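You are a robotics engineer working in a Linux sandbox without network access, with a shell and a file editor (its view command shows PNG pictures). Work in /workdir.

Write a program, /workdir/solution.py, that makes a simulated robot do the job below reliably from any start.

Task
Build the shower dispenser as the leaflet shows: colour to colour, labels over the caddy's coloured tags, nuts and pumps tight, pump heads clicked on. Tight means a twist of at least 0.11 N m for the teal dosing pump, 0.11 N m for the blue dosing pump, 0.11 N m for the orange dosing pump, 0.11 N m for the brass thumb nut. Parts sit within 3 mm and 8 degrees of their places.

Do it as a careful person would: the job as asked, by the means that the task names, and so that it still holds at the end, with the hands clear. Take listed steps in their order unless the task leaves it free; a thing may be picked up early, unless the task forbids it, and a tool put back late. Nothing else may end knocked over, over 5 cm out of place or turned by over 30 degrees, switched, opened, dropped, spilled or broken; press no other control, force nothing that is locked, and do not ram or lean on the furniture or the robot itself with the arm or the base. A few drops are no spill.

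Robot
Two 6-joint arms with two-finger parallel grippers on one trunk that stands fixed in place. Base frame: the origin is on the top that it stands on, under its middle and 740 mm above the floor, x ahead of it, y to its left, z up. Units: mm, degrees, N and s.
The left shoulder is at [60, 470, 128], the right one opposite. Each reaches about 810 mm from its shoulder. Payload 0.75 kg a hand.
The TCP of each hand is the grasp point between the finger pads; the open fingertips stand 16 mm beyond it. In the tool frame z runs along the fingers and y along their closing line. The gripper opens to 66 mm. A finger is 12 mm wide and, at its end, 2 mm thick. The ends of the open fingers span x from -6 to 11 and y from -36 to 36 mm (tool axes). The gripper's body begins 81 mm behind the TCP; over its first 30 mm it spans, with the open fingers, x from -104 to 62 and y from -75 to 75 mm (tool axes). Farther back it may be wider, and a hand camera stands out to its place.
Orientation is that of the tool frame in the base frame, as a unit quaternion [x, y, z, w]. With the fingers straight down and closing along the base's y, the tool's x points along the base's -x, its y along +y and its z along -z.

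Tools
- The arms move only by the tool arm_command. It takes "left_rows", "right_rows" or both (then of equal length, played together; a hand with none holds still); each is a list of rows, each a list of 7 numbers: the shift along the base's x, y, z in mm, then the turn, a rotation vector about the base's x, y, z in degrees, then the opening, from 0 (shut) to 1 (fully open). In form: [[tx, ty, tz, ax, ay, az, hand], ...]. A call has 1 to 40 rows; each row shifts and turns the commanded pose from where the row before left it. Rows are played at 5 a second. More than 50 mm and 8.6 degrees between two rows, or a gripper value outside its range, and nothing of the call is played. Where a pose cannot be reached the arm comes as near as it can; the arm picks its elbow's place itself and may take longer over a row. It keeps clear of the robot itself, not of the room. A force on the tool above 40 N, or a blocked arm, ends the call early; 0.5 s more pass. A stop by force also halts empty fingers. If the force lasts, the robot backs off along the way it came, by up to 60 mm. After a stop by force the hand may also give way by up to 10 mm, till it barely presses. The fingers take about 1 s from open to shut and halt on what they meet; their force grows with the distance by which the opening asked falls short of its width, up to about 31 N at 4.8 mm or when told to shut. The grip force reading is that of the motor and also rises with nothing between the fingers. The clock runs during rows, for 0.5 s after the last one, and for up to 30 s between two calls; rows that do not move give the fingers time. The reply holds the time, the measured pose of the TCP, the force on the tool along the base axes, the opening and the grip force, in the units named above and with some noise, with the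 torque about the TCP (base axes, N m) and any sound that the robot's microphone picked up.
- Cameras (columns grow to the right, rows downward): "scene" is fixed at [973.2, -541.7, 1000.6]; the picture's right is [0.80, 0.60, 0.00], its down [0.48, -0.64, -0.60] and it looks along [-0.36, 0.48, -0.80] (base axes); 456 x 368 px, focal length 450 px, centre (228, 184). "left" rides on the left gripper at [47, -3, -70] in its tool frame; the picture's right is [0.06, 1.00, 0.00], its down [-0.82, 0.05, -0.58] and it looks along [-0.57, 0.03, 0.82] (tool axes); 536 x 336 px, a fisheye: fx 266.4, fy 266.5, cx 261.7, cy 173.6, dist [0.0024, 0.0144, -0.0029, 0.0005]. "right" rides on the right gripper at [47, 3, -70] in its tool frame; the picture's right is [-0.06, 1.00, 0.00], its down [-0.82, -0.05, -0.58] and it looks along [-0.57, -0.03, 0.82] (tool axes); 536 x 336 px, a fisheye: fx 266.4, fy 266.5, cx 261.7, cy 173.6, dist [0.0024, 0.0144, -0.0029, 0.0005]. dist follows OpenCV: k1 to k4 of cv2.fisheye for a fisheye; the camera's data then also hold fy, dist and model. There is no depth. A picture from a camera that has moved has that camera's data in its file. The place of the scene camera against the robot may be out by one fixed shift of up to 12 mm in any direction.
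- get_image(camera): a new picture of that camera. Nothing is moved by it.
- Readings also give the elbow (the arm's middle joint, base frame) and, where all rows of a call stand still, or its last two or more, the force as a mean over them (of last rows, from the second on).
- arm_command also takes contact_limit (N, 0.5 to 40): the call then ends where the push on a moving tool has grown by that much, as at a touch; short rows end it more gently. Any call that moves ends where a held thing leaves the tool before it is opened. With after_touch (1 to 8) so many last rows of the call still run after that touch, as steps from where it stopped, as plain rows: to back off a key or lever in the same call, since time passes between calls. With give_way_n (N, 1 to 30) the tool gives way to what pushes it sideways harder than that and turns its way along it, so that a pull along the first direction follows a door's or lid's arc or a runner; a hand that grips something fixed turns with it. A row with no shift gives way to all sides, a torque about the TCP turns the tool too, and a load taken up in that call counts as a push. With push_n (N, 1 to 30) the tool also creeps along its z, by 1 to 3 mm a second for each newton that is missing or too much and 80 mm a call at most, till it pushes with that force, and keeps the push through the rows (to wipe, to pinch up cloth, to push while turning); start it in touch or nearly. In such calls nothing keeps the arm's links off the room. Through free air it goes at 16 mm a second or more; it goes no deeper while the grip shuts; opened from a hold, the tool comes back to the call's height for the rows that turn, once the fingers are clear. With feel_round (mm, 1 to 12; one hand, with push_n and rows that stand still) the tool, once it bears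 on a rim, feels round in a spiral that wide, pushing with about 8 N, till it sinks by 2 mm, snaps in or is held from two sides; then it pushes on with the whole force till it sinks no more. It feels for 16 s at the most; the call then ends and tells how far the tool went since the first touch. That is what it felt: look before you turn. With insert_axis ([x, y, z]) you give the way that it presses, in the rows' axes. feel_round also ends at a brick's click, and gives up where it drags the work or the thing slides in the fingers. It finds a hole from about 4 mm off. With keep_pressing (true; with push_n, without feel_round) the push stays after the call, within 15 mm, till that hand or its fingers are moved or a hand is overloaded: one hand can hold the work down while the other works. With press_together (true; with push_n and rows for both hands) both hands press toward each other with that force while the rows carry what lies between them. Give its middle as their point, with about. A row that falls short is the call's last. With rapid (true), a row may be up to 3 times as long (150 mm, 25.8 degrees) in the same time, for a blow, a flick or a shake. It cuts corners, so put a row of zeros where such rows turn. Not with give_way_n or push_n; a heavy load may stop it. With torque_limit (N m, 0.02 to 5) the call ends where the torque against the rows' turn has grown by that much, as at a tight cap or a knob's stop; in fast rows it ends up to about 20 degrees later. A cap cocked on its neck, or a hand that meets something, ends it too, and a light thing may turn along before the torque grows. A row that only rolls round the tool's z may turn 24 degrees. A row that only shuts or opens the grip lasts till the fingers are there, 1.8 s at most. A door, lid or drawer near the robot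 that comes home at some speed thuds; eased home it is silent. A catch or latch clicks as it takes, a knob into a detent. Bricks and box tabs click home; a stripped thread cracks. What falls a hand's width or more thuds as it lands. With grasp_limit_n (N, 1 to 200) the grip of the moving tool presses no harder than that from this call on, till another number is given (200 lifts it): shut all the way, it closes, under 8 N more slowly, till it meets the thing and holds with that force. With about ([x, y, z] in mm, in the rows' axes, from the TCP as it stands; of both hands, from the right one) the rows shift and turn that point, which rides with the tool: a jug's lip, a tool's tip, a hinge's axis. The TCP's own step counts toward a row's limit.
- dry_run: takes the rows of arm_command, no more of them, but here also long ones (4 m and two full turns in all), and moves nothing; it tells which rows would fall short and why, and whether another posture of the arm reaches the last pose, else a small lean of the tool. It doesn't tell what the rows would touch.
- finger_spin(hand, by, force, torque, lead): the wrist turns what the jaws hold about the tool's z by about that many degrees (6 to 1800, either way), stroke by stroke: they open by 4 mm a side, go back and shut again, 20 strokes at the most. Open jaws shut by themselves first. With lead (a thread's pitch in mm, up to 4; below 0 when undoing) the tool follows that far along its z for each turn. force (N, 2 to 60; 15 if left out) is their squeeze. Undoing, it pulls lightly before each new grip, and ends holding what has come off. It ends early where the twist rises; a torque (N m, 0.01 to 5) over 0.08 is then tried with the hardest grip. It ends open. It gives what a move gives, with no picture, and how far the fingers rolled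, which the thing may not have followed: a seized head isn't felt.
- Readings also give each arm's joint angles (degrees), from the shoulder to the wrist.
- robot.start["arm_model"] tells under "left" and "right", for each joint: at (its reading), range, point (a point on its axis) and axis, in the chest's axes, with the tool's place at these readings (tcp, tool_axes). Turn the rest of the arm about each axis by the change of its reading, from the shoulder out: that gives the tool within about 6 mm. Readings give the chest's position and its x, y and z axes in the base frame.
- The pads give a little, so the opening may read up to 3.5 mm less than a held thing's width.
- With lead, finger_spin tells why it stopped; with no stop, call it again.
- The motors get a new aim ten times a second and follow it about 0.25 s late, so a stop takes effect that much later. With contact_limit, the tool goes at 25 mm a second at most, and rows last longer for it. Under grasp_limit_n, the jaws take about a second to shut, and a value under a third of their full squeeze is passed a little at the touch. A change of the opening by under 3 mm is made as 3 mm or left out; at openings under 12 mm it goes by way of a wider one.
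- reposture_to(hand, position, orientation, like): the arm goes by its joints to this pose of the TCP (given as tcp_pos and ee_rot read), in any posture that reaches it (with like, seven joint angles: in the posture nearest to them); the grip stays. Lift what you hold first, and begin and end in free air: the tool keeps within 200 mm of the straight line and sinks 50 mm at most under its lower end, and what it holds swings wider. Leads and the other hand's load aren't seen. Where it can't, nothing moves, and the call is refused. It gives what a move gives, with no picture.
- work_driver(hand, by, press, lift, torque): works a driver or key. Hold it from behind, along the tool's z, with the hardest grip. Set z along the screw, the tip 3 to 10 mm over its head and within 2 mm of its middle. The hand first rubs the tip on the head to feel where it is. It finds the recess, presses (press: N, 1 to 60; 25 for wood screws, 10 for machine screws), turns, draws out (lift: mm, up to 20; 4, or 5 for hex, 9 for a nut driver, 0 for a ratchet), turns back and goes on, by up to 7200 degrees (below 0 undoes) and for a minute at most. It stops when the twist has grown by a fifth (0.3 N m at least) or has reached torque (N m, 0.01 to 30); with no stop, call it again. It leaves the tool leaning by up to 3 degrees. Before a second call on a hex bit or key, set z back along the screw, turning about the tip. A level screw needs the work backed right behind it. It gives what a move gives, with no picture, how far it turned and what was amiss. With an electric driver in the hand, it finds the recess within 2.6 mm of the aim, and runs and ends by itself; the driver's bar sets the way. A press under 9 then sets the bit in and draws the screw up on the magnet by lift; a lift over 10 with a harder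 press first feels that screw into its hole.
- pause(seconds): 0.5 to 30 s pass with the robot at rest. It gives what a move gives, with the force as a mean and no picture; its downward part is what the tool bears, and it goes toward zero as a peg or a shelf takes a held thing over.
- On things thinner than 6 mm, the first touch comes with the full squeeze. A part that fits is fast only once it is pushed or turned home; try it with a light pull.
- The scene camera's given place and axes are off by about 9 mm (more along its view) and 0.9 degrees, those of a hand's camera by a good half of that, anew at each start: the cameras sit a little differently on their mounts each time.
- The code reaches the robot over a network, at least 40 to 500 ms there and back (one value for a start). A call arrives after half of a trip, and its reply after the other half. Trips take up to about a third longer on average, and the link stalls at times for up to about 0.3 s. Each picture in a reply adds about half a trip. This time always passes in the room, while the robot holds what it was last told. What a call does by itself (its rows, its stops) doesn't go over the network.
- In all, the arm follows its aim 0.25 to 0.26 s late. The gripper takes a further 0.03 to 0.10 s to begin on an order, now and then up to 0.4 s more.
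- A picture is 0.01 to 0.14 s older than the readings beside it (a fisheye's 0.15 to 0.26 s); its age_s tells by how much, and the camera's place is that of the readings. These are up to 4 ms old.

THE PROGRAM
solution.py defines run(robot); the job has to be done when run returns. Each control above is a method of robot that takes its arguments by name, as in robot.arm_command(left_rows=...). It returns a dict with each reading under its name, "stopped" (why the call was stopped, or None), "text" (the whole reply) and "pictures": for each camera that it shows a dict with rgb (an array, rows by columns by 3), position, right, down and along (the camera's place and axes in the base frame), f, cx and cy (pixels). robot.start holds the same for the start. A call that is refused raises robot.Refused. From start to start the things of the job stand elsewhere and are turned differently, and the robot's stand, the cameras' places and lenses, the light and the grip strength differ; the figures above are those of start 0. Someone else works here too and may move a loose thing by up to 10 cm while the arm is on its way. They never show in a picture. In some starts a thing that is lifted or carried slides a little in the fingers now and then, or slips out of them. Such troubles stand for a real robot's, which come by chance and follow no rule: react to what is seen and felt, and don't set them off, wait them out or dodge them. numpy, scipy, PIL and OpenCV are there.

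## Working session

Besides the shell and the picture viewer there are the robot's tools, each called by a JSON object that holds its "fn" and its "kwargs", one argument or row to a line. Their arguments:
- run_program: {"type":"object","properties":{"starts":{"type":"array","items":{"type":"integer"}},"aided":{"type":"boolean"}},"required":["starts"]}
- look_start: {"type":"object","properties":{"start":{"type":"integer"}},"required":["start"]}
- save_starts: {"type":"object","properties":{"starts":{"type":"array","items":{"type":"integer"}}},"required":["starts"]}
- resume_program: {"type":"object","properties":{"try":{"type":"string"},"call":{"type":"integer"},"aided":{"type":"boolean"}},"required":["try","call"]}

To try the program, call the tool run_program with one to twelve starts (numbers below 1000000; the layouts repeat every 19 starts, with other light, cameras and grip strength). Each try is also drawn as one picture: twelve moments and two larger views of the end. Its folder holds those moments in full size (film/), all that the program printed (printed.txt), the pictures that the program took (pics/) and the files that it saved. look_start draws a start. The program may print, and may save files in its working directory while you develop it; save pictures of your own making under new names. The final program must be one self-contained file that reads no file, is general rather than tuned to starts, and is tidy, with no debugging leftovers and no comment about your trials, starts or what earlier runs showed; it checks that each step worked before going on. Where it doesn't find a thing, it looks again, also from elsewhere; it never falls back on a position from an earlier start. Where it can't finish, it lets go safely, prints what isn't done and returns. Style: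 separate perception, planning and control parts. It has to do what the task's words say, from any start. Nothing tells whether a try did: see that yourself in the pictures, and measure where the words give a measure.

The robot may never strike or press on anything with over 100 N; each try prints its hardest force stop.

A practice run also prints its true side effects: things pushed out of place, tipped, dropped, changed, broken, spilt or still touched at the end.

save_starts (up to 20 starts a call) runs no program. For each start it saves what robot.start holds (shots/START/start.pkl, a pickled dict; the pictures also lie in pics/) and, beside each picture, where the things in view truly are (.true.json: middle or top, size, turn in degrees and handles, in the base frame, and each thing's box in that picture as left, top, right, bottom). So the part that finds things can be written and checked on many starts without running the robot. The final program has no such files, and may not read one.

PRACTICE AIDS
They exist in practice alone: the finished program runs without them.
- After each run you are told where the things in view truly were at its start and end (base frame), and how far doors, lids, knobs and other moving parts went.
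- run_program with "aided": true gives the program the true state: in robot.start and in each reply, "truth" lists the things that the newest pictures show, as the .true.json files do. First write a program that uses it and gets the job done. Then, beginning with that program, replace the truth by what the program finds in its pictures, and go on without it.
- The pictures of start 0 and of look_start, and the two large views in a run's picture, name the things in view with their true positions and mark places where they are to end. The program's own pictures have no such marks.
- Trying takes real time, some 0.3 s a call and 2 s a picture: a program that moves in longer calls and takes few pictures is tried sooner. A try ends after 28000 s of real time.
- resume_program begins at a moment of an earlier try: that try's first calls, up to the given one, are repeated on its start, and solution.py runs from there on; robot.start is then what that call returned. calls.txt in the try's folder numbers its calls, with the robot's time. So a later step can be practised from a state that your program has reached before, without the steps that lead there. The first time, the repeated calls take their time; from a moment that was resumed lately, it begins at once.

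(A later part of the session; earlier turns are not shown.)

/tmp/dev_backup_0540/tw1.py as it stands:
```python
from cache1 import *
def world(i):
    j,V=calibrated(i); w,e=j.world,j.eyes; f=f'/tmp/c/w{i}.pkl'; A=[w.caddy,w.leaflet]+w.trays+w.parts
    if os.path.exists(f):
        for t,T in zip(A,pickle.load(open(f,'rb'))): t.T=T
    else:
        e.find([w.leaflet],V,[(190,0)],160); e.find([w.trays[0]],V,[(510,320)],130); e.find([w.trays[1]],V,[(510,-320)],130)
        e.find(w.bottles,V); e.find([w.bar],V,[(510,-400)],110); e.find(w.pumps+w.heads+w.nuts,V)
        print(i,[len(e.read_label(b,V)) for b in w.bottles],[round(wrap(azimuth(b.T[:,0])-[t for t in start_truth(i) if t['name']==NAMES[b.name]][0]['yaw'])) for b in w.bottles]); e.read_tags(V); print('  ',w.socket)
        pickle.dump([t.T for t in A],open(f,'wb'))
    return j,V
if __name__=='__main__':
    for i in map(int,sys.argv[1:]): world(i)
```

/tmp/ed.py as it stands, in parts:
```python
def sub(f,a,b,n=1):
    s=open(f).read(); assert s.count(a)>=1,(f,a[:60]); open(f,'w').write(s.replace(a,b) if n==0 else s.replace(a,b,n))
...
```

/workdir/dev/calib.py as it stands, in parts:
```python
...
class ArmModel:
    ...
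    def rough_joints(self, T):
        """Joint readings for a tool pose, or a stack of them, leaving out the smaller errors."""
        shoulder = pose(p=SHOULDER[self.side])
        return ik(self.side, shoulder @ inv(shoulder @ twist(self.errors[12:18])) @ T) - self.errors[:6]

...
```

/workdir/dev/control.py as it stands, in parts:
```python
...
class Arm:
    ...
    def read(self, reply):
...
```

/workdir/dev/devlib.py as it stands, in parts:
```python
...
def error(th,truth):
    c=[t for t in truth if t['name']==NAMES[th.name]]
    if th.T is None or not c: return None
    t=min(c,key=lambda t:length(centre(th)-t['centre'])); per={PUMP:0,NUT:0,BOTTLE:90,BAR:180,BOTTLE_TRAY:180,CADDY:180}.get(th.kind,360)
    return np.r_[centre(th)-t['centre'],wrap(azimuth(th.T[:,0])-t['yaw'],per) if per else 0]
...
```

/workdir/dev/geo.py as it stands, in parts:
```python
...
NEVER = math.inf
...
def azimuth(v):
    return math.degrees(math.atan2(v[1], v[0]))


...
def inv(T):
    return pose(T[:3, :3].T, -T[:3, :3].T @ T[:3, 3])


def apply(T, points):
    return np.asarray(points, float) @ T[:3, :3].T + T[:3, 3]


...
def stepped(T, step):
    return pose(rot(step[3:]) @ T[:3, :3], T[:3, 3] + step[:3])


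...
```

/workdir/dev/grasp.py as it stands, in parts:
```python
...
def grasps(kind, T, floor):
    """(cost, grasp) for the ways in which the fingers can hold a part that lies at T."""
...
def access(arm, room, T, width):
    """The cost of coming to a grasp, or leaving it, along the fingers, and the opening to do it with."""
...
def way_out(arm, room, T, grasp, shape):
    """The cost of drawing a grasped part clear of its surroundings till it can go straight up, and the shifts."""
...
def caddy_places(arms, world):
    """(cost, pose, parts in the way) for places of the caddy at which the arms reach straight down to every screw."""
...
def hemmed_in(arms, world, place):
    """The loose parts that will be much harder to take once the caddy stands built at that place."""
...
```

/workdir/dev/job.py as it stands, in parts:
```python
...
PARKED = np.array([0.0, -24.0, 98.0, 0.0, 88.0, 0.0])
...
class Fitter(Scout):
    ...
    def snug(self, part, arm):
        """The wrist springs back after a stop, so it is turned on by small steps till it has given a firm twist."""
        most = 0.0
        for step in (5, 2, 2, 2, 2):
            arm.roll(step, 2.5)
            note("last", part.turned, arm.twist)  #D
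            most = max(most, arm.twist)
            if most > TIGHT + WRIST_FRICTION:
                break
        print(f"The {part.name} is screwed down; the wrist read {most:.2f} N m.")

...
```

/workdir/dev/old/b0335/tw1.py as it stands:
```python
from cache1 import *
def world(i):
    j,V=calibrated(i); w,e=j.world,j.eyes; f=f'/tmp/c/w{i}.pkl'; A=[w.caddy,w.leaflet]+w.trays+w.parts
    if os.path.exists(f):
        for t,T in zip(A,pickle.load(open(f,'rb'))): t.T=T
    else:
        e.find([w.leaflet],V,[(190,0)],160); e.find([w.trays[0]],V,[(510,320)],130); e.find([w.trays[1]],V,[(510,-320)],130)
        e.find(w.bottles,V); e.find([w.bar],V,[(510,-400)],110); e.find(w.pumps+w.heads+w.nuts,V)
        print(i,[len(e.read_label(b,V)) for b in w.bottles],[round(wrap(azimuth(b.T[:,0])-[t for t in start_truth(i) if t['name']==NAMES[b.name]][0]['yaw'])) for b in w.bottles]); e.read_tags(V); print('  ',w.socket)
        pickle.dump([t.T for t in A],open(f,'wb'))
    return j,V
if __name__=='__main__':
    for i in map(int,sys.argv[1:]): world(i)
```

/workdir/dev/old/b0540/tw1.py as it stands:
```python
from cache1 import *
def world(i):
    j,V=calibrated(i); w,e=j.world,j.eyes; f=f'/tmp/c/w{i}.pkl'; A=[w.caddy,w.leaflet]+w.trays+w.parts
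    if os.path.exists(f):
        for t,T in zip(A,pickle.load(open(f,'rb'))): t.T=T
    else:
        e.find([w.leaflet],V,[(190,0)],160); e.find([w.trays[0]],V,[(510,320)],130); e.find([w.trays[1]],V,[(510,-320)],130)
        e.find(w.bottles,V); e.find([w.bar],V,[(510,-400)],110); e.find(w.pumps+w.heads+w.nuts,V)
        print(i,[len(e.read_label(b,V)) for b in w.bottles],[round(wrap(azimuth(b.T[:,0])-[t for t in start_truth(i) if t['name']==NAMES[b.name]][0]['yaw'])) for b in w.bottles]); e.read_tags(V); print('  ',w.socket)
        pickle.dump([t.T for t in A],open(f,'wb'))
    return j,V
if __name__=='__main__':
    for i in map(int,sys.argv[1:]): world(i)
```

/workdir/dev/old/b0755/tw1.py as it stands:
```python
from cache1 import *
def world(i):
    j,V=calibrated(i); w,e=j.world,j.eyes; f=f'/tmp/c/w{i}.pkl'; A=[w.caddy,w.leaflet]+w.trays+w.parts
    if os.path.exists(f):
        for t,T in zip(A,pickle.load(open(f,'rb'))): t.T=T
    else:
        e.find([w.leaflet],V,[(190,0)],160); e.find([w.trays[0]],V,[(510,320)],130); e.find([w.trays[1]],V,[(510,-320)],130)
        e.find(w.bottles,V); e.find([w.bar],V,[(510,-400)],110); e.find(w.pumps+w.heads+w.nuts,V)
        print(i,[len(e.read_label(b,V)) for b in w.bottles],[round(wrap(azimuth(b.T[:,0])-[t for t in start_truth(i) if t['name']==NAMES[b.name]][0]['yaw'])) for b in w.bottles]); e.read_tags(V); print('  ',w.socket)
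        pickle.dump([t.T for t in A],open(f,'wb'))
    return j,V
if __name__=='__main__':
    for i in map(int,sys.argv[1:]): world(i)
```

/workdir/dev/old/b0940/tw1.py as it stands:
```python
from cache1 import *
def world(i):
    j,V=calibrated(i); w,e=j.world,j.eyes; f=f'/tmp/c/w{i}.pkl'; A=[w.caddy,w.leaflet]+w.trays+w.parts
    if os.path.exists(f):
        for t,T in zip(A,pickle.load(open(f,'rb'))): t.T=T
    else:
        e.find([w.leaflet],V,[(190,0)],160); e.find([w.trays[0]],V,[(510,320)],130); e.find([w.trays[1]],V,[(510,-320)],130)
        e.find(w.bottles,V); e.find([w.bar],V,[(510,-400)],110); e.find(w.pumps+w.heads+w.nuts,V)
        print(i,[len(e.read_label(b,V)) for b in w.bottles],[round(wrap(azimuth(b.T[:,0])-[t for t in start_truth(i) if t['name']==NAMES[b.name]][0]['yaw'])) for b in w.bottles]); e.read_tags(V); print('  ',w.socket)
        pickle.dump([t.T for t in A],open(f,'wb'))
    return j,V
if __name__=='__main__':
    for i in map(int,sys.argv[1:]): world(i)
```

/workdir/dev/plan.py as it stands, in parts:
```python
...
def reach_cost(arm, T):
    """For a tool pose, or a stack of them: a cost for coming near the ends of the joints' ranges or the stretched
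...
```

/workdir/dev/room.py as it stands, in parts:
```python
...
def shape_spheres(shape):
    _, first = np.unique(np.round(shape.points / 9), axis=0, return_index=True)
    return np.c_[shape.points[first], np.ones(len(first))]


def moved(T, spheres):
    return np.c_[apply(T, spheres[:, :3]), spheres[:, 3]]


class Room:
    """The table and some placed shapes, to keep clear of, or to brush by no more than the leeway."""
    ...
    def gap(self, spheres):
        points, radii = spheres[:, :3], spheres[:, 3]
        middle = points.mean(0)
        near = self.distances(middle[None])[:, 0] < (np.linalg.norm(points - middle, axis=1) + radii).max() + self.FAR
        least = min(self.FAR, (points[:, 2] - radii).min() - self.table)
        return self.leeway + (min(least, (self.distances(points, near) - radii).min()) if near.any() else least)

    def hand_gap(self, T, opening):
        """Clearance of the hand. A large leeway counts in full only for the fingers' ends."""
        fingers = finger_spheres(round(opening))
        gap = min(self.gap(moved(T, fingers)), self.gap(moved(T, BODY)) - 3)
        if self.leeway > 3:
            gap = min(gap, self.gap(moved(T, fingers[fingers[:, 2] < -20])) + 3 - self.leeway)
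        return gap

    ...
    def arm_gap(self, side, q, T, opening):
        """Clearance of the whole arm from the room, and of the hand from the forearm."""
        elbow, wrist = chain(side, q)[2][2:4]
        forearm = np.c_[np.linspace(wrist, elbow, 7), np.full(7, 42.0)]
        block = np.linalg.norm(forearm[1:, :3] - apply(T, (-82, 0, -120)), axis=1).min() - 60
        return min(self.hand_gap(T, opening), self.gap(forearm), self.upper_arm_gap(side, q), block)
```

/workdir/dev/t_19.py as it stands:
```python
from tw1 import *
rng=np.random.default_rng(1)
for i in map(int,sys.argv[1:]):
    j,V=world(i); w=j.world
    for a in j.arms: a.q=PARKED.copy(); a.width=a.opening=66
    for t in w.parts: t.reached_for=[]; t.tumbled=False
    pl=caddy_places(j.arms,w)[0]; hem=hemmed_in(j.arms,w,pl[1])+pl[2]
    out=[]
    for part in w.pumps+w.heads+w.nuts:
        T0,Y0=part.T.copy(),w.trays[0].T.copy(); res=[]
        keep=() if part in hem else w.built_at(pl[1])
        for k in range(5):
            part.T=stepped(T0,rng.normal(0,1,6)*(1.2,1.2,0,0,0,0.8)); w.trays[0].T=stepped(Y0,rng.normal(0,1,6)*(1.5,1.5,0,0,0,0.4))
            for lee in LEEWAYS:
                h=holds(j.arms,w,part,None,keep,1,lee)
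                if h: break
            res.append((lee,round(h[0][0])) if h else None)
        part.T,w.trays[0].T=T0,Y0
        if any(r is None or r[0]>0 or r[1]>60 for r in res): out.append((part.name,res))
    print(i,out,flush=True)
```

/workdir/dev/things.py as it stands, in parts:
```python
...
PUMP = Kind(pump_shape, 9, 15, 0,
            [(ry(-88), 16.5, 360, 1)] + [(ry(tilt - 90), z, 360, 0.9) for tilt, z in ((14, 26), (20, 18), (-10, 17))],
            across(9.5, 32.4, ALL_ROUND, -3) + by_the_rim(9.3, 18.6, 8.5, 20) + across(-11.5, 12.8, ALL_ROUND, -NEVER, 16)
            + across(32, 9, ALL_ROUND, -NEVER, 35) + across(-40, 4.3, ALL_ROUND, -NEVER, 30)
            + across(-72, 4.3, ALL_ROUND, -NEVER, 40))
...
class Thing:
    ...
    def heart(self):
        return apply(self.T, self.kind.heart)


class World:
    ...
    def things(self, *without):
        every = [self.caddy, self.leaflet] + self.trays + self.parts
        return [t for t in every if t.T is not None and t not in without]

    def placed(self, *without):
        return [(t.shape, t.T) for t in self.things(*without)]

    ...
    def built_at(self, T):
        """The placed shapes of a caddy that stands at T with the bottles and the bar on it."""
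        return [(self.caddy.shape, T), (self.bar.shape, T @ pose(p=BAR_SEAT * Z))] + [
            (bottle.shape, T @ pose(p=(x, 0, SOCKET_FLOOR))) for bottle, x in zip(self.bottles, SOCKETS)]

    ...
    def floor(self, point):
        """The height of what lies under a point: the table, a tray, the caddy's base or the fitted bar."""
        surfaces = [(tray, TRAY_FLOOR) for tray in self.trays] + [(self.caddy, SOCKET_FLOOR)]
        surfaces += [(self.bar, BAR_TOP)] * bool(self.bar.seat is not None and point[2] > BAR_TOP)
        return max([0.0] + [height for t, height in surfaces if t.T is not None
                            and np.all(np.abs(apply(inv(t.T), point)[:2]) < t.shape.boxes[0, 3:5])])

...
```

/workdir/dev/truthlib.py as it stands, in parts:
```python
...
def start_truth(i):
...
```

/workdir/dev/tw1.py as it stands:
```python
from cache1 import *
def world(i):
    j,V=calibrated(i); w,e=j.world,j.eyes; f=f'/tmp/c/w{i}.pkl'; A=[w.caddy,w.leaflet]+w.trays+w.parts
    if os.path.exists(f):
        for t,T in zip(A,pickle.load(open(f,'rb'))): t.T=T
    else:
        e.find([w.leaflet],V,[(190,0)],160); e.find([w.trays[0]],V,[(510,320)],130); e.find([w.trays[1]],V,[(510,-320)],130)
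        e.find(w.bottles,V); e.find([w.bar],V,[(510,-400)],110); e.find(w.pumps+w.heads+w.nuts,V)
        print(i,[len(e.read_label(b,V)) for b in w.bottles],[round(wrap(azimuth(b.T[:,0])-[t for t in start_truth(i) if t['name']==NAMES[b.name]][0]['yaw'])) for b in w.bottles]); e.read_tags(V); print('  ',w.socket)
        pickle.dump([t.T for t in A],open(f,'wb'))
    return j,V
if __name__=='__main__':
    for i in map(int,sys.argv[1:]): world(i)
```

```bash
cd /workdir/dev && cat > t_20.py <<'EOF'
from tw1 import *
rng=np.random.default_rng(1)
j,V=world(8); w=j.world
for a in j.arms: a.q=PARKED.copy(); a.width=a.opening=66
for t in w.parts: t.reached_for=[]; t.tumbled=False
pl=caddy_places(j.arms,w)[0]; hem=hemmed_in(j.arms,w,pl[1])+pl[2]; print([t.name for t in hem],pl[1][:3,3])
part=w.pumps[0]; T0,Y0=part.T.copy(),w.trays[0].T.copy()
for t in w.pumps+w.heads+w.nuts: print(t.name,apply(inv(Y0),t.heart()),(inv(Y0)@t.T)[:3,2], apply(inv(Y0)@t.T,-86*Z) if t.kind is PUMP else '')
print(Y0[:3,3],azimuth(Y0[:,0]))
keep=() if part in hem else w.built_at(pl[1])
for k in range(8):
    if k: part.T=stepped(T0,rng.normal(0,1,6)*(1.2,1.2,0,0,0,0.8)); w.trays[0].T=stepped(Y0,rng.normal(0,1,6)*(1.5,1.5,0,0,0,0.4))
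    print(k,'tip',apply(inv(w.trays[0].T)@part.T,-86*Z))
    for lee in (0,3,8):
        around, with_part = (Room([*placed, *keep], leeway=lee) for placed in (w.placed(part), w.placed()))
        acc=[(c,g,a) for c,g in grasps(part.kind,part.T,w.floor(part.heart())) for a in j.arms if reach_cost(a,part.T@g.G)<NEVER and access(a,with_part,part.T@g.G,g.width)[0]<NEVER]
        wo=[way_out(a,around,part.T@g.G,g,part.shape) for c,g,a in acc]
        print('   ',lee,len(acc),sum(x[0]<NEVER for x in wo),round(around.gap(moved(part.T,shape_spheres(part.shape)))-lee,1),[x[1] for x in wo if x[0]<NEVER][:1])
EOF
timeout 280 python t_20.py | cut -c1-200
```

```text
[] [338.  40.   0.]
teal pump [-284.5 -147.3   14.8] [-1.   0.3  0. ] [-192.7 -171.8   11.7]
blue pump [  80.8 -104.3   18.9] [0.5 0.9 0. ] [  37.8 -188.9   15.2]
orange pump [146.6   2.4  14.9] [0.7 0.7 0. ] [ 77.6 -62.8  11.8]
teal pump head [-66.1   4.9  12.4] [-0.  0.  1.] 
blue pump head [42.8 43.9 12.5] [0. 0. 1.] 
orange pump head [66.5  4.5 12.2] [-0. -0.  1.] 
first nut [-40.  -75.4  11.6] [0. 0. 1.] 
second nut [ 40.7 -75.3  11.8] [-0.  0.  1.] 
[519.8 326.8   0.4] 91.63783570801793
0 tip [-192.7 -171.8   11.7]
    0 1 1 -2.1 [[array([ 0.,  0., 22.])]]
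    3 1 1 -2.1 [[array([ 0.,  0., 22.])]]
    8 1 1 -2.1 [[array([ 0.,  0., 22.])]]
1 tip [-193.2 -171.8   11.7]
    0 1 1 -2.1 [[array([ 0.,  0., 22.])]]
    3 1 1 -2.1 [[array([ 0.,  0., 22.])]]
    8 1 1 -2.1 [[array([ 0.,  0., 22.])]]
2 tip [-193.8 -171.1   11.7]
    0 1 1 -2.1 [[array([ 0.,  0., 22.])]]
    3 1 1 -2.1 [[array([ 0.,  0., 22.])]]
    8 1 1 -2.1 [[array([ 0.,  0., 22.])]]
3 tip [-193.8 -164.2   11.6]
    0 1 1 -2.1 [[array([ 0.,  0., 22.])]]
    3 1 1 -2.1 [[array([ 0.,  0., 22.])]]
    8 1 1 -2.1 [[array([ 0.,  0., 22.])]]
4 tip [-192.9 -172.7   11.7]
    0 1 1 -2.1 [[array([ 0.,  0., 22.])]]
    3 1 1 -2.1 [[array([ 0.,  0., 22.])]]
    8 1 1 -2.1 [[array([ 0.,  0., 22.])]]
5 tip [-189.8 -172.3   11.7]
    0 1 1 -2.1 [[array([ 0.,  0., 22.])]]
    3 1 1 -2.1 [[array([ 0.,  0., 22.])]]
    8 1 1 -2.1 [[array([ 0.,  0., 22.])]]
6 tip [-193.3 -172.4   11.7]
    0 1 1 -2.1 [[array([ 0.,  0., 22.])]]
    3 1 1 -2.1 [[array([ 0.,  0., 22.])]]
    8 1 1 -2.1 [[array([ 0.,  0., 22.])]]
7 tip [-190.2 -174.3   11.7]
    0 1 1 -2.1 [[array([ 0.,  0., 22.])]]
    3 1 1 -2.1 [[array([ 0.,  0., 22.])]]
    8 1 1 -2.1 [[array([ 0.,  0., 22.])]]
```

```bash
cd /workdir/dev && sed -n 30,43p devlib.py; cat > t_21.py <<'EOF'
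from tw1 import *
for i in range(19):
    j,V=world(i); w=j.world; tr=start_truth(i)
    bad=[]
    for t in w.pumps+w.heads+w.nuts+[w.trays[0]]:
        try: e=error(t,tr)
        except Exception as x: e=str(x)
        if not isinstance(e,str) and np.abs(np.array(e[0] if isinstance(e,tuple) else e)[:2]).max()<6: continue
        bad.append((t.name,e))
    print(i,bad)
EOF
timeout 200 python t_21.py | cut -c1-250
```

```text
            V.append(j.eyes.view(rep['pictures'][kw['camera']],dict(zip(SIDES,j.arms)).get(kw['camera']))); V[-1].truth=rep.get('truth')
        elif 'left_tcp_pos' in rep:
            for a in j.arms: a.read(rep)
    return j,V
NAMES={'caddy':'dispenser caddy','leaflet':'dispenser leaflet','parts tray':'pump parts tray','bottle tray':'pump bottle tray','locking bar':'locking bar','first nut':'brass thumb nut','second nut':'brass thumb nut'}
for c in COLOURS: NAMES.update({c+' bottle':c+' pump bottle',c+' pump':c+' dosing pump',c+' pump head':c+' pump head'})
def centre(th):
    k=th.kind; return apply(th.T,{PUMP:(0,0,-23.8),HEAD:(0,-10.3,9),BOTTLE:(0,0,61),BAR:(0,0,3),NUT:(0,0,8),CADDY:(0,0,64),LEAFLET:(0,0,133),PARTS_TRAY:(0,0,49),BOTTLE_TRAY:(0,0,8)}[k])
def error(th,truth):
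    c=[t for t in truth if t['name']==NAMES[th.name]]
    if th.T is None or not c: return None
    t=min(c,key=lambda t:length(centre(th)-t['centre'])); per={PUMP:0,NUT:0,BOTTLE:90,BAR:180,BOTTLE_TRAY:180,CADDY:180}.get(th.kind,360)
    return np.r_[centre(th)-t['centre'],wrap(azimuth(th.T[:,0])-t['yaw'],per) if per else 0]
import spy
0 []
1 []
2 [('teal pump', array([-8.4,  1.7, -0.1,  0. ])), ('blue pump', array([-8.3,  2.6, -1.2,  0. ])), ('orange pump', array([-9.2,  1.4,  1.1,  0. ])), ('teal pump head', array([-8.8,  1.4,  0.1,  0.5])), ('blue pump head', array([-8.2,  1.7, -0.4,  0.2
3 [('second nut', array([ 2.5, -6.2, -0.2,  0. ]))]
4 []
5 []
6 [('teal pump', array([-8.6,  1.8,  0.6,  0. ])), ('blue pump', array([-6.4,  2. , -0.6,  0. ])), ('orange pump', array([-7.1,  1.3,  1. ,  0. ])), ('teal pump head', array([-7.6,  0.6, -0.4, -0.7])), ('blue pump head', array([-7.4,  1.2, -0.7,  0. 
7 []
8 []
9 []
10 []
11 [('teal pump', array([ 8.2, -2.1,  0.5,  0. ])), ('blue pump', array([ 9.8, -3.7, -1.6,  0. ])), ('orange pump', array([ 9.7, -1.4, -1.3,  0. ])), ('teal pump head', array([ 8.8, -2.5, -0.2, -0.3])), ('blue pump head', array([ 8.3, -1.7, -0. ,  0.
12 [('teal pump', array([-0.3,  9.2, -1.6,  0. ])), ('blue pump', array([2.4, 9.2, 0.9, 0. ])), ('teal pump head', array([1.8, 7.5, 0.3, 0.9])), ('blue pump head', array([ 0.9,  7.3, -0.1,  1.1])), ('orange pump head', array([ 0. ,  7.8, -0.5,  0.5])
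13 []
14 []
15 [('orange pump', array([ 1.8, -6.1, -0.6,  0. ]))]
16 [('teal pump', array([11.6,  1.8, -2.2,  0. ])), ('blue pump', array([10.9,  0.3,  0.8,  0. ])), ('orange pump', array([11.5, -0.2, -0.2,  0. ])), ('teal pump head', array([11.3,  0.5, -0.5,  0.1])), ('blue pump head', array([11.5,  0.8, -0.6,  0.
17 []
18 [('teal pump', array([7.5, 1.9, 0. , 0. ])), ('blue pump', array([ 8.4,  0.8, -1.3,  0. ])), ('orange pump', array([ 8.3,  1.8, -1. ,  0. ])), ('teal pump head', array([ 7.7,  0.3, -0.2, -0.8])), ('blue pump head', array([ 7.8,  1.1, -0.1,  0.2]))
```

```bash
cd /workdir/dev && cat > t_20.py <<'EOF'
from tw1 import *
rng=np.random.default_rng(1)
j,V=world(8); w=j.world
for a in j.arms: a.q=PARKED.copy(); a.width=a.opening=66
for t in w.parts: t.reached_for=[]; t.tumbled=False
pl=caddy_places(j.arms,w)[0]
part=w.pumps[0]; print(part.T.round(2), w.floor(part.heart()))
for t in w.things(): print(t.name,t.heart())
for keep in ((),w.built_at(pl[1])):
    around, with_part = (Room([*placed, *keep]) for placed in (w.placed(part), w.placed()))
    G=list(grasps(part.kind,part.T,w.floor(part.heart())))
    R=[(c,g,a) for c,g in G for a in j.arms if reach_cost(a,part.T@g.G)<NEVER]
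    acc=[(c,g,a) for c,g,a in R if access(a,with_part,part.T@g.G,g.width)[0]<NEVER]
    print(len(G),len(R),len(acc))
for c,g,a in R[:14]:
    T=part.T@g.G; print(round(c),a.side,g.width,T[:3,3],T[:3,2].round(2).tolist(),round(float(reach_cost(a,T))),round(with_part.hand_gap(T,g.width+9),1),round(with_part.arm_gap(a.side,a.model.rough_joints(T),T,g.width+9),1))
EOF
timeout 280 python t_20.py | cut -c1-200; ls ../runs | grep -E "start(8|27|65|1015)$"; for d in ../runs/*start8 ../runs/*start27 ../runs/*start65; do grep -h "plan teal pump " $d/printed.txt | head -2 | cut -c1-200; done
```

```text
[[  0.   -1.   -0.2 677.3]
 [  0.    0.2  -1.   55.4]
 [  1.    0.    0.   14.9]
 [  0.    0.    0.    1. ]] 0.0
caddy [445.8  -5.1  20. ]
leaflet [188.5 -57.3 130.2]
parts tray [519.8 326.8  12.4]
bottle tray [ 533.5 -337.5   11.3]
teal bottle [ 610.4 -298.3   58.9]
blue bottle [ 528.2 -286.5   59. ]
orange bottle [ 446.3 -274.6   59.6]
locking bar [ 523.  -407.3   18.9]
teal pump [675.2  46.6  15.2]
blue pump [621.8 410.6  19.1]
orange pump [513.3 473.2  15.3]
teal pump head [516.9 260.6  12.9]
blue pump head [474.8 368.3  13. ]
orange pump head [513.4 393.2  12.6]
first nut [596.4 288.9  12. ]
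second nut [593.9 369.6  12. ]
523 14 1
523 14 1
26 left 18.6 [659.3  50.8  33.7] [0.74, -0.2, -0.64] 7 2.1 1.6
27 left 18.6 [658.   51.   32.5] [0.78, -0.21, -0.59] 0 -12.0 -12.0
28 left 18.6 [656.9  51.2  31.2] [0.82, -0.21, -0.53] 1 -25.3 -25.3
30 left 18.6 [655.8  51.4  29.9] [0.85, -0.22, -0.47] 4 -33.7 -33.7
31 left 18.6 [654.9  51.6  28.4] [0.89, -0.22, -0.41] 7 -41.4 -41.4
32 left 18.6 [654.   51.8  27. ] [0.91, -0.23, -0.34] 9 -43.1 -43.1
34 left 18.6 [653.3  51.9  25.4] [0.93, -0.23, -0.28] 10 -42.4 -42.4
26 left 18.6 [654.8  51.6  28.4] [0.74, -0.2, -0.64] 3 -3.9 -3.9
27 left 18.6 [654.   51.8  26.9] [0.78, -0.21, -0.59] 0 -18.3 -18.3
28 left 18.6 [653.2  51.9  25.3] [0.82, -0.21, -0.53] 2 -30.0 -30.0
30 left 18.6 [652.6  52.   23.7] [0.85, -0.22, -0.47] 4 -36.8 -36.8
31 left 18.6 [652.   52.1  22.1] [0.89, -0.22, -0.41] 7 -42.5 -42.5
32 left 18.6 [651.6  52.1  20.4] [0.91, -0.23, -0.34] 9 -52.0 -52.0
37 left 18.6 [643.   54.2  21.1] [0.93, -0.23, -0.28] 9 -59.1 -59.1
005_start8
006_start8
008_start8
027_start8
029_start27
044_start1015grep: ../runs/*start65/printed.txt: No such file or directory
```

```bash
cd /workdir/dev && sed -i 's/^    out=\[\]$/    out=[]; w.put_caddy(pl[1])/; s/range(5)/range(6)/; s/r\[1\]>60/r[1]>30/' t_19.py && (timeout 280 python t_19.py 8 0 2 4 6 10 12 14 16 18 > /tmp/a.txt 2>&1 &) ; timeout 280 python t_19.py 11 1 3 5 7 9 13 15 17 > /tmp/b.txt 2>&1; sleep 5; cat /tmp/a.txt /tmp/b.txt | cut -c1-300
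```

```text
8 [('teal pump', [(0, 32), (0, 32), (0, 31), (0, 32), (0, 32), (0, 32)])]
0 [('blue pump', [(0, 46), (0, 40), (0, 44), (0, 24), (0, 42), (0, 60)])]
2 [('orange pump', [(0, 59), (0, 63), (0, 59), (0, 57), (0, 59), (0, 59)])]
4 []
6 [('teal pump', [None, None, None, None, None, None])]
10 []
12 []
14 [('blue pump', [(0, 51), (0, 37), (0, 65), (0, 51), (0, 53), (0, 51)]), ('orange pump', [(1.5, 27), (1.5, 30), (1.5, 30), (3, 27), (3, 27), (1.5, 31)])]
11 [('teal pump', [(0, 101), (0, 101), (0, 97), (0, 100), (0, 100), (0, 100)])]
1 []
3 []
5 [('blue pump', [(0, 50), (0, 56), (0, 50), (0, 50), (0, 50), (0, 50)])]
7 []
9 [('first nut', [(0, 12), (0, 18), (0, 11), (0, 17), (1.5, 26), (0, 7)])]
13 []
15 []
17 []
```

```bash
cd /workdir/runs && for d in 044* 045* 049*; do echo $d $(grep -h "wrist read" $d/printed.txt | sed -E 's/.*read ([0-9.]+).*/\1/' | tr '\n' ' '); done; grep -n -iE "torque" 049_start1018/calls.txt | head -5 | cut -c1-300; head -c 600 049_start1018/calls.txt
```

```text
044_start1009 0.27 0.33 0.39 0.49 0.36
044_start1015 0.39 0.39 0.36 0.40 0.30
044_start1016 0.42 0.33 0.59 0.57 0.42
044_start1024 0.34 0.27 0.29 0.55 0.32
045_start1010 0.40 0.36 0.37 0.34 0.56
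045_start1011 0.35 0.36 0.32 0.33 0.46
045_start1012
045_start1013 0.31 0.33 0.44 0.44 0.56
049_start1014 0.33 0.35 0.29 0.41 0.46
049_start1017 0.29 0.37 0.44 0.31 0.48
049_start1018 0.21 0.44 0.30 0.41
049_start1019 0.38 0.35 0.45 0.44 0.29
1 3.4 s arm_command
2 7.8 s arm_command
3 8.3 s get_image
4 12.5 s arm_command
5 12.8 s get_image
6 16.6 s arm_command
7 16.9 s get_image
8 22.7 s arm_command
9 23.1 s get_image
10 27.0 s arm_command
11 27.4 s get_image
12 36.1 s arm_command
13 37.6 s arm_command
14 37.9 s get_image
15 41.1 s arm_command
16 41.4 s get_image
17 44.8 s arm_command
18 45.1 s get_image
19 51.9 s arm_command
20 52.3 s get_image
21 61.0 s arm_command
22 62.3 s arm_command
23 62.7 s get_image
24 68.6 s arm_command
25 69.1 s get_image
26 72.0 s arm_command
27 72.3 s get_image
28 75.3 s arm_command
29 79.0 s arm_comman
```

```bash
cd /workdir/dev && python - <<'EOF'
from ed import sub
sub('job.py','for step in (5, 2, 2, 2, 2):','for step in (5, 2, 2, 2, 3, 3, 4, 4):',1)
EOF
./final.sh; python names.py ../solution.py | grep -v "^unused [a-zA-Z_0-9]* [a-z_]* [0-9]*$"; grep -nE "note\(|tru\(|checkpoint|#D|#R|open\(|pickle|truth" ../solution.py; awk 'length>132' ../solution.py; wc -l ../solution.py; cp ../solution.py old/final_050.py; mkdir -p old/b1016 && cp geo.py kin.py shapes.py things.py room.py camera.py calib.py eyes.py plan.py grasp.py control.py job.py old/b1016/; diff old/final_049.py ../solution.py; python -c "import ast;ast.parse(open('../solution.py').read())"
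```

```text
2831 /workdir/solution.py
unused globals ['run']
unused methods/attrs []
unknown self attrs set()
2831 ../solution.py
526,528c526,529
<     """A thing and where it was last seen (T). A nut or head that got lost after it was handled may lie any way up
<     (tumbled). Once a thing is fitted: where it sits in the caddy's frame (seat), how it is turned there (swivel), how
<     far it has been screwed down (turned), and whether it is tight or has clicked on (fast)."""
---
>     """A thing, where it was last seen (T), and the tool's poses with which it has been reached for in vain. A nut or head
>     that got lost after it was handled may lie any way up (tumbled). Once a thing is fitted: where it sits in the caddy's
>     frame (seat), how it is turned there (swivel), how far it has been screwed down (turned), and whether it is tight or
>     has clicked on (fast)."""
533c534
<         self.proof, self.seen = 0.0, []
---
>         self.proof, self.seen, self.reached_for = 0.0, [], []
662c663,668
<         return min(self.gap(moved(T, finger_spheres(round(opening)))), self.gap(moved(T, BODY)) - 3)
---
>         """Clearance of the hand. A large leeway counts in full only for the fingers' ends."""
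>         fingers = finger_spheres(round(opening))
>         gap = min(self.gap(moved(T, fingers)), self.gap(moved(T, BODY)) - 3)
>         if self.leeway > 3:
>             gap = min(gap, self.gap(moved(T, fingers[fingers[:, 2] < -20])) + 3 - self.leeway)
>         return gap
1629c1635,1636
<     def gap(shift):
---
>     @functools.lru_cache(None)
>     def gap(*shift):
1631c1638
<                    room.gap(moved(shifted(T, shift), load)) - max(room.leeway - 1.5, 0))
---
>                    room.gap(moved(shifted(T, shift), load)) - max(room.leeway - 3, 0))
1634c1641
<         corners, start, gone = [np.zeros(3), *way, way[-1] + 100 * Z], gap(np.zeros(3)), 0.0
---
>         corners, start, gone = [np.zeros(3), *way, way[-1] + 100 * Z], gap(0, 0, 0), 0.0
1639c1646
<                 if gap(shift) < min(start + 0.15 * gone, 5) - 1:
---
>                 if gap(*shift) < min(start + 0.15 * gone, 5) - 1:
1644,1645c1651,1654
<     ways = [(0, [22 * Z])] + [(4 + far / 15 + abs(turn) / 30 + 20 / up, [up * Z, up * Z + far * rz(behind + turn) @ X])
<                               for far in (35, 70, 110) for turn in (0, -40, 40, -90, 90) for up in (22, 8)]
---
>     ways = [(0, [22 * Z])]
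>     for far, turn, (up, slant) in itertools.product((35, 52, 70, 110), (0, -40, 40, -90, 90), ((22, 0), (8, 0), (20, 8))):
>         ways.append((4 + far / 15 + abs(turn) / 30 + 20 / up + slant / 4,
>                      [up * Z + aside * rz(behind + turn) @ X for aside in (slant, far)]))
2298a2308
>         part.reached_for.append(planned)
2323a2334
>         part.reached_for.clear()
2402c2413,2416
<         """The ways to take a part or, if it is held, the one in which it is."""
---
>         """The ways to take a part or, if it is held, the one in which it is. Those like one that has failed cost more."""
>         def failures(hold):
>             return sum(length(step_between(T, part.T @ hold.grasp.G)) < 20 for T in part.reached_for)
> 
2407c2421
<         return next(filter(None, found), [])
---
>         return [(cost + 10 * failures(hold) ** 3, hold) for cost, hold in next(filter(None, found), [])]
2571c2585
<         for step in (5, 2, 2, 2, 2):
---
>         for step in (5, 2, 2, 2, 3, 3, 4, 4):
```

{"fn": "run_program", "kwargs": {
  "starts": [1037,1020,1021,1022]
}}

```text
start 1037: the program ran to its end; ended at 2833 s after 1059 calls; force stops 0; side effects: none; picture: runs/051_start1037/film.png
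truly, at the start (base frame, mm): dispenser caddy middle [462.0, -5.0, 64.0], turned 78.0 degrees; teal pump bottle middle [576.0, -303.0, 65.0], turned 90.0 degrees; blue pump bottle middle [494.0, -303.0, 65.0], turned 90.0 degrees; orange pump bottle middle [412.0, -303.0, 65.0], turned 90.0 degrees; locking bar middle [505.0, -423.0, 19.0], turned 180.0 degrees; teal dosing pump middle [403.0, 255.0, 19.0], turned -22.0 degrees; teal pump head middle [515.0, 254.0, 13.0], turned 90.0 degrees; blue dosing pump middle [653.0, 148.0, 15.0], turned 145.0 degrees; blue pump head middle [478.0, 314.0, 13.0], turned -173.0 degrees; orange dosing pump middle [587.0, 417.0, 19.0], turned 52.0 degrees; orange pump head middle [508.0, 402.0, 13.0], turned 39.0 degrees; brass thumb nut middle [585.0, 280.0, 12.0], turned 90.0 degrees; brass thumb nut middle [585.0, 360.0, 12.0], turned 90.0 degrees; dispenser leaflet middle [182.0, 7.0, 133.0], turned 94.0 degrees; pump bottle tray middle [505.0, -353.0, 8.0], turned 90.0 degrees; pump parts tray middle [510.0, 320.0, 49.0], turned 90.0 degrees
truly, at the end (base frame, mm): dispenser caddy middle [334.0, 30.0, 64.0], turned 86.0 degrees; teal pump bottle middle [328.0, -36.0, 70.0], turned 86.0 degrees; blue pump bottle middle [334.0, 29.0, 70.0], turned 85.0 degrees; orange pump bottle middle [338.0, 95.0, 70.0], turned 85.0 degrees; locking bar middle [334.0, 30.0, 113.0], turned -94.0 degrees; teal dosing pump middle [328.0, -36.0, 93.0], turned -61.0 degrees; teal pump head middle [339.0, -37.0, 156.0], turned 86.0 degrees; blue dosing pump middle [334.0, 29.0, 93.0], turned -63.0 degrees; blue pump head middle [344.0, 29.0, 156.0], turned 86.0 degrees; orange dosing pump middle [338.0, 95.0, 93.0], turned 87.0 degrees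; orange pump head middle [283.0, 403.0, 9.0], turned 177.0 degrees; brass thumb nut middle [325.0, -88.0, 124.0], turned -20.0 degrees; brass thumb nut middle [342.0, 147.0, 124.0], turned 159.0 degrees; pump parts tray middle [523.0, 320.0, 49.0], turned 91.0 degrees; pump bottle tray middle [505.0, -353.0, 8.0], turned 90.0 degrees
Setback: the fingers missed the first nut.
The first nut is screwed down; the wrist read 0.28 N m.
The second nut is screwed down; the wrist read 0.34 N m.
Setback: the left arm did not arrive.
The blue pump is screwed down; the wrist read 0.50 N m.
The orange pump is screwed down; the wrist read 0.37 N m.
The teal pump is screwed down; the wrist read 0.39 N m.
Setback: the orange pump head did not stay where it was put.
Setback: the orange pump head did not stay where it was put.
Setback: the orange pump head cannot be found.
Setback: the orange pump head cannot be found.
Setback: the orange pump head cannot be found.
Setback: the orange pump head cannot be found.
Setback: the orange pump head cannot be found.
Setback: the orange pump head cannot be found.
Setback: the orange pump head cannot be found.
Setback: the orange pump head cannot be found.
Giving up: the orange pump head cannot be found.
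Not done: orange pump head.

start 1020: the program ran to its end; ended at 1477 s after 658 calls; force stops 0; side effects: none; picture: runs/051_start1020/film.png
truly, at the start (base frame, mm): dispenser caddy middle [466.0, -15.0, 64.0], turned 96.0 degrees; teal pump bottle middle [574.0, -321.0, 65.0], turned 77.0 degrees; blue pump bottle middle [493.0, -323.0, 65.0], turned 76.0 degrees; orange pump bottle middle [414.0, -285.0, 65.0], turned 77.0 degrees; locking bar middle [479.0, -423.0, 19.0], turned 167.0 degrees; teal dosing pump middle [505.0, 449.0, 15.0], turned -88.0 degrees; teal pump head middle [536.0, 257.0, 13.0], turned 96.0 degrees; blue dosing pump middle [666.0, 218.0, 15.0], turned 126.0 degrees; blue pump head middle [516.0, 307.0, 13.0], turned -122.0 degrees; orange dosing pump middle [342.0, 380.0, 15.0], turned 86.0 degrees; orange pump head middle [524.0, 388.0, 13.0], turned 97.0 degrees; brass thumb nut middle [603.0, 290.0, 12.0], turned 96.0 degrees; brass thumb nut middle [596.0, 369.0, 12.0], turned 96.0 degrees; dispenser leaflet middle [186.0, -43.0, 133.0], turned 82.0 degrees; pump parts tray middle [525.0, 322.0, 49.0], turned 96.0 degrees; pump bottle tray middle [495.0, -354.0, 8.0], turned 77.0 degrees
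truly, at the end (base frame, mm): dispenser caddy middle [345.0, 35.0, 64.0], turned 77.0 degrees; teal pump bottle middle [330.0, -28.0, 70.0], turned 77.0 degrees; blue pump bottle middle [346.0, 36.0, 70.0], turned 76.0 degrees; orange pump bottle middle [360.0, 100.0, 70.0], turned 77.0 degrees; locking bar middle [345.0, 36.0, 113.0], turned -103.0 degrees; teal dosing pump middle [330.0, -28.0, 93.0], turned 47.0 degrees; teal pump head middle [341.0, -31.0, 156.0], turned 77.0 degrees; blue dosing pump middle [346.0, 36.0, 93.0], turned 44.0 degrees; blue pump head middle [356.0, 33.0, 156.0], turned 77.0 degrees; orange dosing pump middle [360.0, 100.0, 93.0], turned 77.0 degrees; orange pump head middle [370.0, 97.0, 156.0], turned 76.0 degrees; brass thumb nut middle [319.0, -80.0, 124.0], turned 52.0 degrees; brass thumb nut middle [372.0, 150.0, 124.0], turned 157.0 degrees; pump bottle tray middle [495.0, -354.0, 8.0], turned 77.0 degrees; pump parts tray middle [525.0, 322.0, 49.0], turned 96.0 degrees
The first nut is screwed down; the wrist read 0.35 N m.
The second nut is screwed down; the wrist read 0.33 N m.
The teal pump is screwed down; the wrist read 0.58 N m.
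The blue pump is screwed down; the wrist read 0.37 N m.
The orange pump is screwed down; the wrist read 0.36 N m.
The dispenser is built.

start 1021: the program ran to its end; ended at 1510 s after 678 calls; force stops 0; side effects: none; picture: runs/051_start1021/film.png
truly, at the start (base frame, mm): dispenser caddy middle [457.0, -40.0, 64.0], turned 89.0 degrees; teal pump bottle middle [591.0, -278.0, 65.0], turned 98.0 degrees; blue pump bottle middle [510.0, -290.0, 65.0], turned 98.0 degrees; orange pump bottle middle [429.0, -301.0, 65.0], turned 98.0 degrees; locking bar middle [538.0, -407.0, 19.0], turned -172.0 degrees; teal dosing pump middle [421.0, 134.0, 15.0], turned 172.0 degrees; teal pump head middle [514.0, 245.0, 13.0], turned 88.0 degrees; blue dosing pump middle [340.0, 228.0, 19.0], turned 178.0 degrees; blue pump head middle [516.0, 311.0, 13.0], turned 88.0 degrees; orange dosing pump middle [339.0, 141.0, 15.0], turned -38.0 degrees; orange pump head middle [518.0, 377.0, 13.0], turned 88.0 degrees; brass thumb nut middle [585.0, 269.0, 12.0], turned 88.0 degrees; brass thumb nut middle [587.0, 349.0, 12.0], turned 88.0 degrees; dispenser leaflet middle [173.0, 0.0, 133.0], turned 88.0 degrees; pump bottle tray middle [529.0, -338.0, 8.0], turned 98.0 degrees
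truly, at the end (base frame, mm): dispenser caddy middle [329.0, 30.0, 64.0], turned 85.0 degrees; teal pump bottle middle [323.0, -36.0, 70.0], turned 84.0 degrees; blue pump bottle middle [329.0, 30.0, 70.0], turned 84.0 degrees; orange pump bottle middle [334.0, 96.0, 70.0], turned 84.0 degrees; locking bar middle [330.0, 30.0, 113.0], turned -95.0 degrees; teal dosing pump middle [323.0, -36.0, 93.0], turned -125.0 degrees; teal pump head middle [333.0, -37.0, 156.0], turned 84.0 degrees; blue dosing pump middle [329.0, 30.0, 93.0], turned 53.0 degrees; blue pump head middle [339.0, 29.0, 156.0], turned 84.0 degrees; orange dosing pump middle [334.0, 96.0, 93.0], turned 39.0 degrees; orange pump head middle [345.0, 95.0, 156.0], turned 85.0 degrees; brass thumb nut middle [339.0, 147.0, 124.0], turned 148.0 degrees; brass thumb nut middle [319.0, -88.0, 124.0], turned 88.0 degrees; pump parts tray middle [511.0, 312.0, 49.0], turned 88.0 degrees; pump bottle tray middle [529.0, -338.0, 8.0], turned 98.0 degrees
The first nut is screwed down; the wrist read 0.29 N m.
The second nut is screwed down; the wrist read 0.45 N m.
The teal pump is screwed down; the wrist read 0.64 N m.
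The blue pump is screwed down; the wrist read 0.49 N m.
The orange pump is screwed down; the wrist read 0.53 N m.
The dispenser is built.

start 1022: the program ran to its end; ended at 1513 s after 612 calls; force stops 0; side effects: none; picture: runs/051_start1022/film.png
truly, at the start (base frame, mm): dispenser caddy middle [462.0, 9.0, 64.0], turned 96.0 degrees; teal pump bottle middle [603.0, -302.0, 65.0], turned 92.0 degrees; blue pump bottle middle [521.0, -305.0, 65.0], turned 92.0 degrees; orange pump bottle middle [439.0, -307.0, 65.0], turned 92.0 degrees; locking bar middle [537.0, -424.0, 19.0], turned -178.0 degrees; teal dosing pump middle [458.0, 434.0, 15.0], turned -99.0 degrees; teal pump head middle [517.0, 251.0, 13.0], turned 92.0 degrees; blue dosing pump middle [373.0, 342.0, 15.0], turned 24.0 degrees; blue pump head middle [514.0, 317.0, 13.0], turned 92.0 degrees; orange dosing pump middle [677.0, 321.0, 15.0], turned 171.0 degrees; orange pump head middle [526.0, 398.0, 13.0], turned -67.0 degrees; brass thumb nut middle [586.0, 280.0, 12.0], turned 92.0 degrees; brass thumb nut middle [583.0, 360.0, 12.0], turned 92.0 degrees; pump parts tray middle [509.0, 317.0, 49.0], turned 92.0 degrees; dispenser leaflet middle [189.0, 14.0, 133.0], turned 95.0 degrees; pump bottle tray middle [534.0, -354.0, 8.0], turned 92.0 degrees
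truly, at the end (base frame, mm): dispenser caddy middle [344.0, 41.0, 64.0], turned 86.0 degrees; teal pump bottle middle [339.0, -25.0, 70.0], turned 85.0 degrees; blue pump bottle middle [344.0, 41.0, 70.0], turned 85.0 degrees; orange pump bottle middle [349.0, 106.0, 70.0], turned 85.0 degrees; locking bar middle [344.0, 41.0, 113.0], turned 86.0 degrees; teal dosing pump middle [339.0, -25.0, 93.0], turned 55.0 degrees; teal pump head middle [349.0, -26.0, 156.0], turned 85.0 degrees; blue dosing pump middle [344.0, 41.0, 93.0], turned 70.0 degrees; blue pump head middle [354.0, 40.0, 156.0], turned 88.0 degrees; orange dosing pump middle [349.0, 106.0, 93.0], turned 98.0 degrees; orange pump head middle [359.0, 106.0, 156.0], turned 87.0 degrees; brass thumb nut middle [335.0, -77.0, 124.0], turned 34.0 degrees; brass thumb nut middle [352.0, 158.0, 124.0], turned -115.0 degrees; pump parts tray middle [509.0, 317.0, 49.0], turned 92.0 degrees; pump bottle tray middle [534.0, -354.0, 8.0], turned 92.0 degrees
The first nut is screwed down; the wrist read 0.31 N m.
The second nut is screwed down; the wrist read 0.30 N m.
The teal pump is screwed down; the wrist read 0.39 N m.
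The blue pump is screwed down; the wrist read 0.31 N m.
The orange pump is screwed down; the wrist read 0.55 N m.
The dispenser is built.
```

```bash
cd /workdir/runs/051_start1037; cat printed.txt | head -30; ls pics | wc -l; ls pics | tail -3; cat ../../dev/upics.py; cat ../../dev/usurvey.py; grep -c get_image calls.txt; awk '{print $1,$2,$4}' calls.txt | sed -n '700,1059p' | awk '{printf "%s%s ", ($3=="get_image"?"I":"m"), (NR%20==0? "["$1"]":"")}'
```

```text
Setback: the fingers missed the first nut.
The first nut is screwed down; the wrist read 0.28 N m.
The second nut is screwed down; the wrist read 0.34 N m.
Setback: the left arm did not arrive.
The blue pump is screwed down; the wrist read 0.50 N m.
The orange pump is screwed down; the wrist read 0.37 N m.
The teal pump is screwed down; the wrist read 0.39 N m.
Setback: the orange pump head did not stay where it was put.
Setback: the orange pump head did not stay where it was put.
Setback: the orange pump head cannot be found.
Setback: the orange pump head cannot be found.
Setback: the orange pump head cannot be found.
Setback: the orange pump head cannot be found.
Setback: the orange pump head cannot be found.
Setback: the orange pump head cannot be found.
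Setback: the orange pump head cannot be found.
Setback: the orange pump head cannot be found.
Giving up: the orange pump head cannot be found.
Not done: orange pump head.
674
997_right.png
999_right.json
999_right.png
import sys,glob,json,os
from job import *
np.set_printoptions(precision=0,suppress=True,linewidth=200)
def upics(run):
    d='/workdir/runs/'+run
    G=[l.split() for l in open(d+'/calls.txt') if 'get_image' in l]
    F=sorted([f for f in glob.glob(d+'/pics/*.json') if not os.path.basename(f).startswith('000')],key=lambda f:int(os.path.basename(f).split('_')[0]))
    assert len(G)==len(F),(len(G),len(F))
    return [(int(g[0]),float(g[1]),f) for g,f in zip(G,F)]
def tool_of(f):
    J=json.load(open(f)); side=f.split('_')[-1][:-5]
    if side=='scene': return side,None,None
    s=1 if side=='left' else -1
    M=np.array([[0.06*s,1,0],[-0.82,0.05*s,-0.58],[-0.57,0.03*s,0.82]]).T; u,_,v=np.linalg.svd(M)
    T=pose(np.array([J['right'],J['down'],J['along']]).T,np.array(J['position']))@inv(pose(u@v,np.array([47,-3*s,-70.])))
    return side,T,ik(side,T)
if __name__=='__main__':
    for n,t,f in upics(sys.argv[1]):
        if int(sys.argv[2])<=n<=int(sys.argv[3]):
            side,T,q=tool_of(f)
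            print(n,t,os.path.basename(f),*([] if T is None else [T[:3,3],q,'elbow',chain(side,q)[2][2]]))
from devlib import *
from upics import upics, tool_of
import json,os
np.set_printoptions(precision=1,suppress=True,linewidth=200)
def uview(j,f,width=66.0):
    P=json.load(open(f)); P['rgb']=np.array(Image.open(f[:-5]+'.png').convert('RGB')); side,T,q=tool_of(f)
    arm=dict(zip(SIDES,j.arms)).get(side)
    if arm: arm.q=joints_near(side,View(P).given@inv(arm.model.given_mount),q); arm.width=width
    return j.eyes.view(P,arm)
def usurvey(run,upto=45):
    r=Stub(); r.start=pickle.load(open(f'/workdir/shots/{run.split("start")[1]}/start.pkl','rb')); cache=f'/tmp/us_{run}.pkl'
    if os.path.exists(cache): return spy.restore(r,pickle.load(open(cache,'rb')))
    j=Job(r); w=j.world; V=[uview(j,f) for n,t,f in upics(run) if n<=upto]
    j.search([w.caddy],V[:1]); j.eyes.learn_fingers(V); j.eyes.learn_arms(V); j.search([w.leaflet]+w.trays+w.parts,V); j.eyes.learn_from_parts(V)
    pickle.dump(spy.state(j),open(cache,'wb')); return usurvey(run)
if __name__=='__main__':
    import sys
    j=usurvey(sys.argv[1])
    for t in j.world.things(): print(t.name,centre(t),round(azimuth(t.T[:,0])),t.T[:3,2],round(t.proof,2))
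334
m I m m m m m m m m I m I m I m m m m m[719] m m m m m m m I m I m m m m m I m I m m[739] m I m I m I m I m I m I m I m m m m m I[759] m I m m m I m I m I m I m I m m I m I m[779] I m I m I m I m I m m I m I m I m I m m[799] I m m I m m I m I m I m I m I m I m I m[819] m I m I m I m I m I m I m I m I m I m m[839] I m m I m I m I m I m I m I m I m m I m[859] I m I m I m I m I m I m I m I m m I m m[879] I m I m I m I m I m I m I m m I m I m I[899] m I m I m I m I m I m I m m I m m I m I[919] m I m I m I m I m I m m I m I m I m I m[939] I m I m I m I m I m m I m m I m I m I m[959] I m I m I m I m m I m I m I m I m I m I[979] m I m I m I m m I m m I m I m I m m I m[999] I m I m I m m I m I m I m I m I m I m I[1019] m I m I m m I m m I m I m I m I m I m I[1039] m I m m I m I m I m I m I m I m I m I m[1059] 
```

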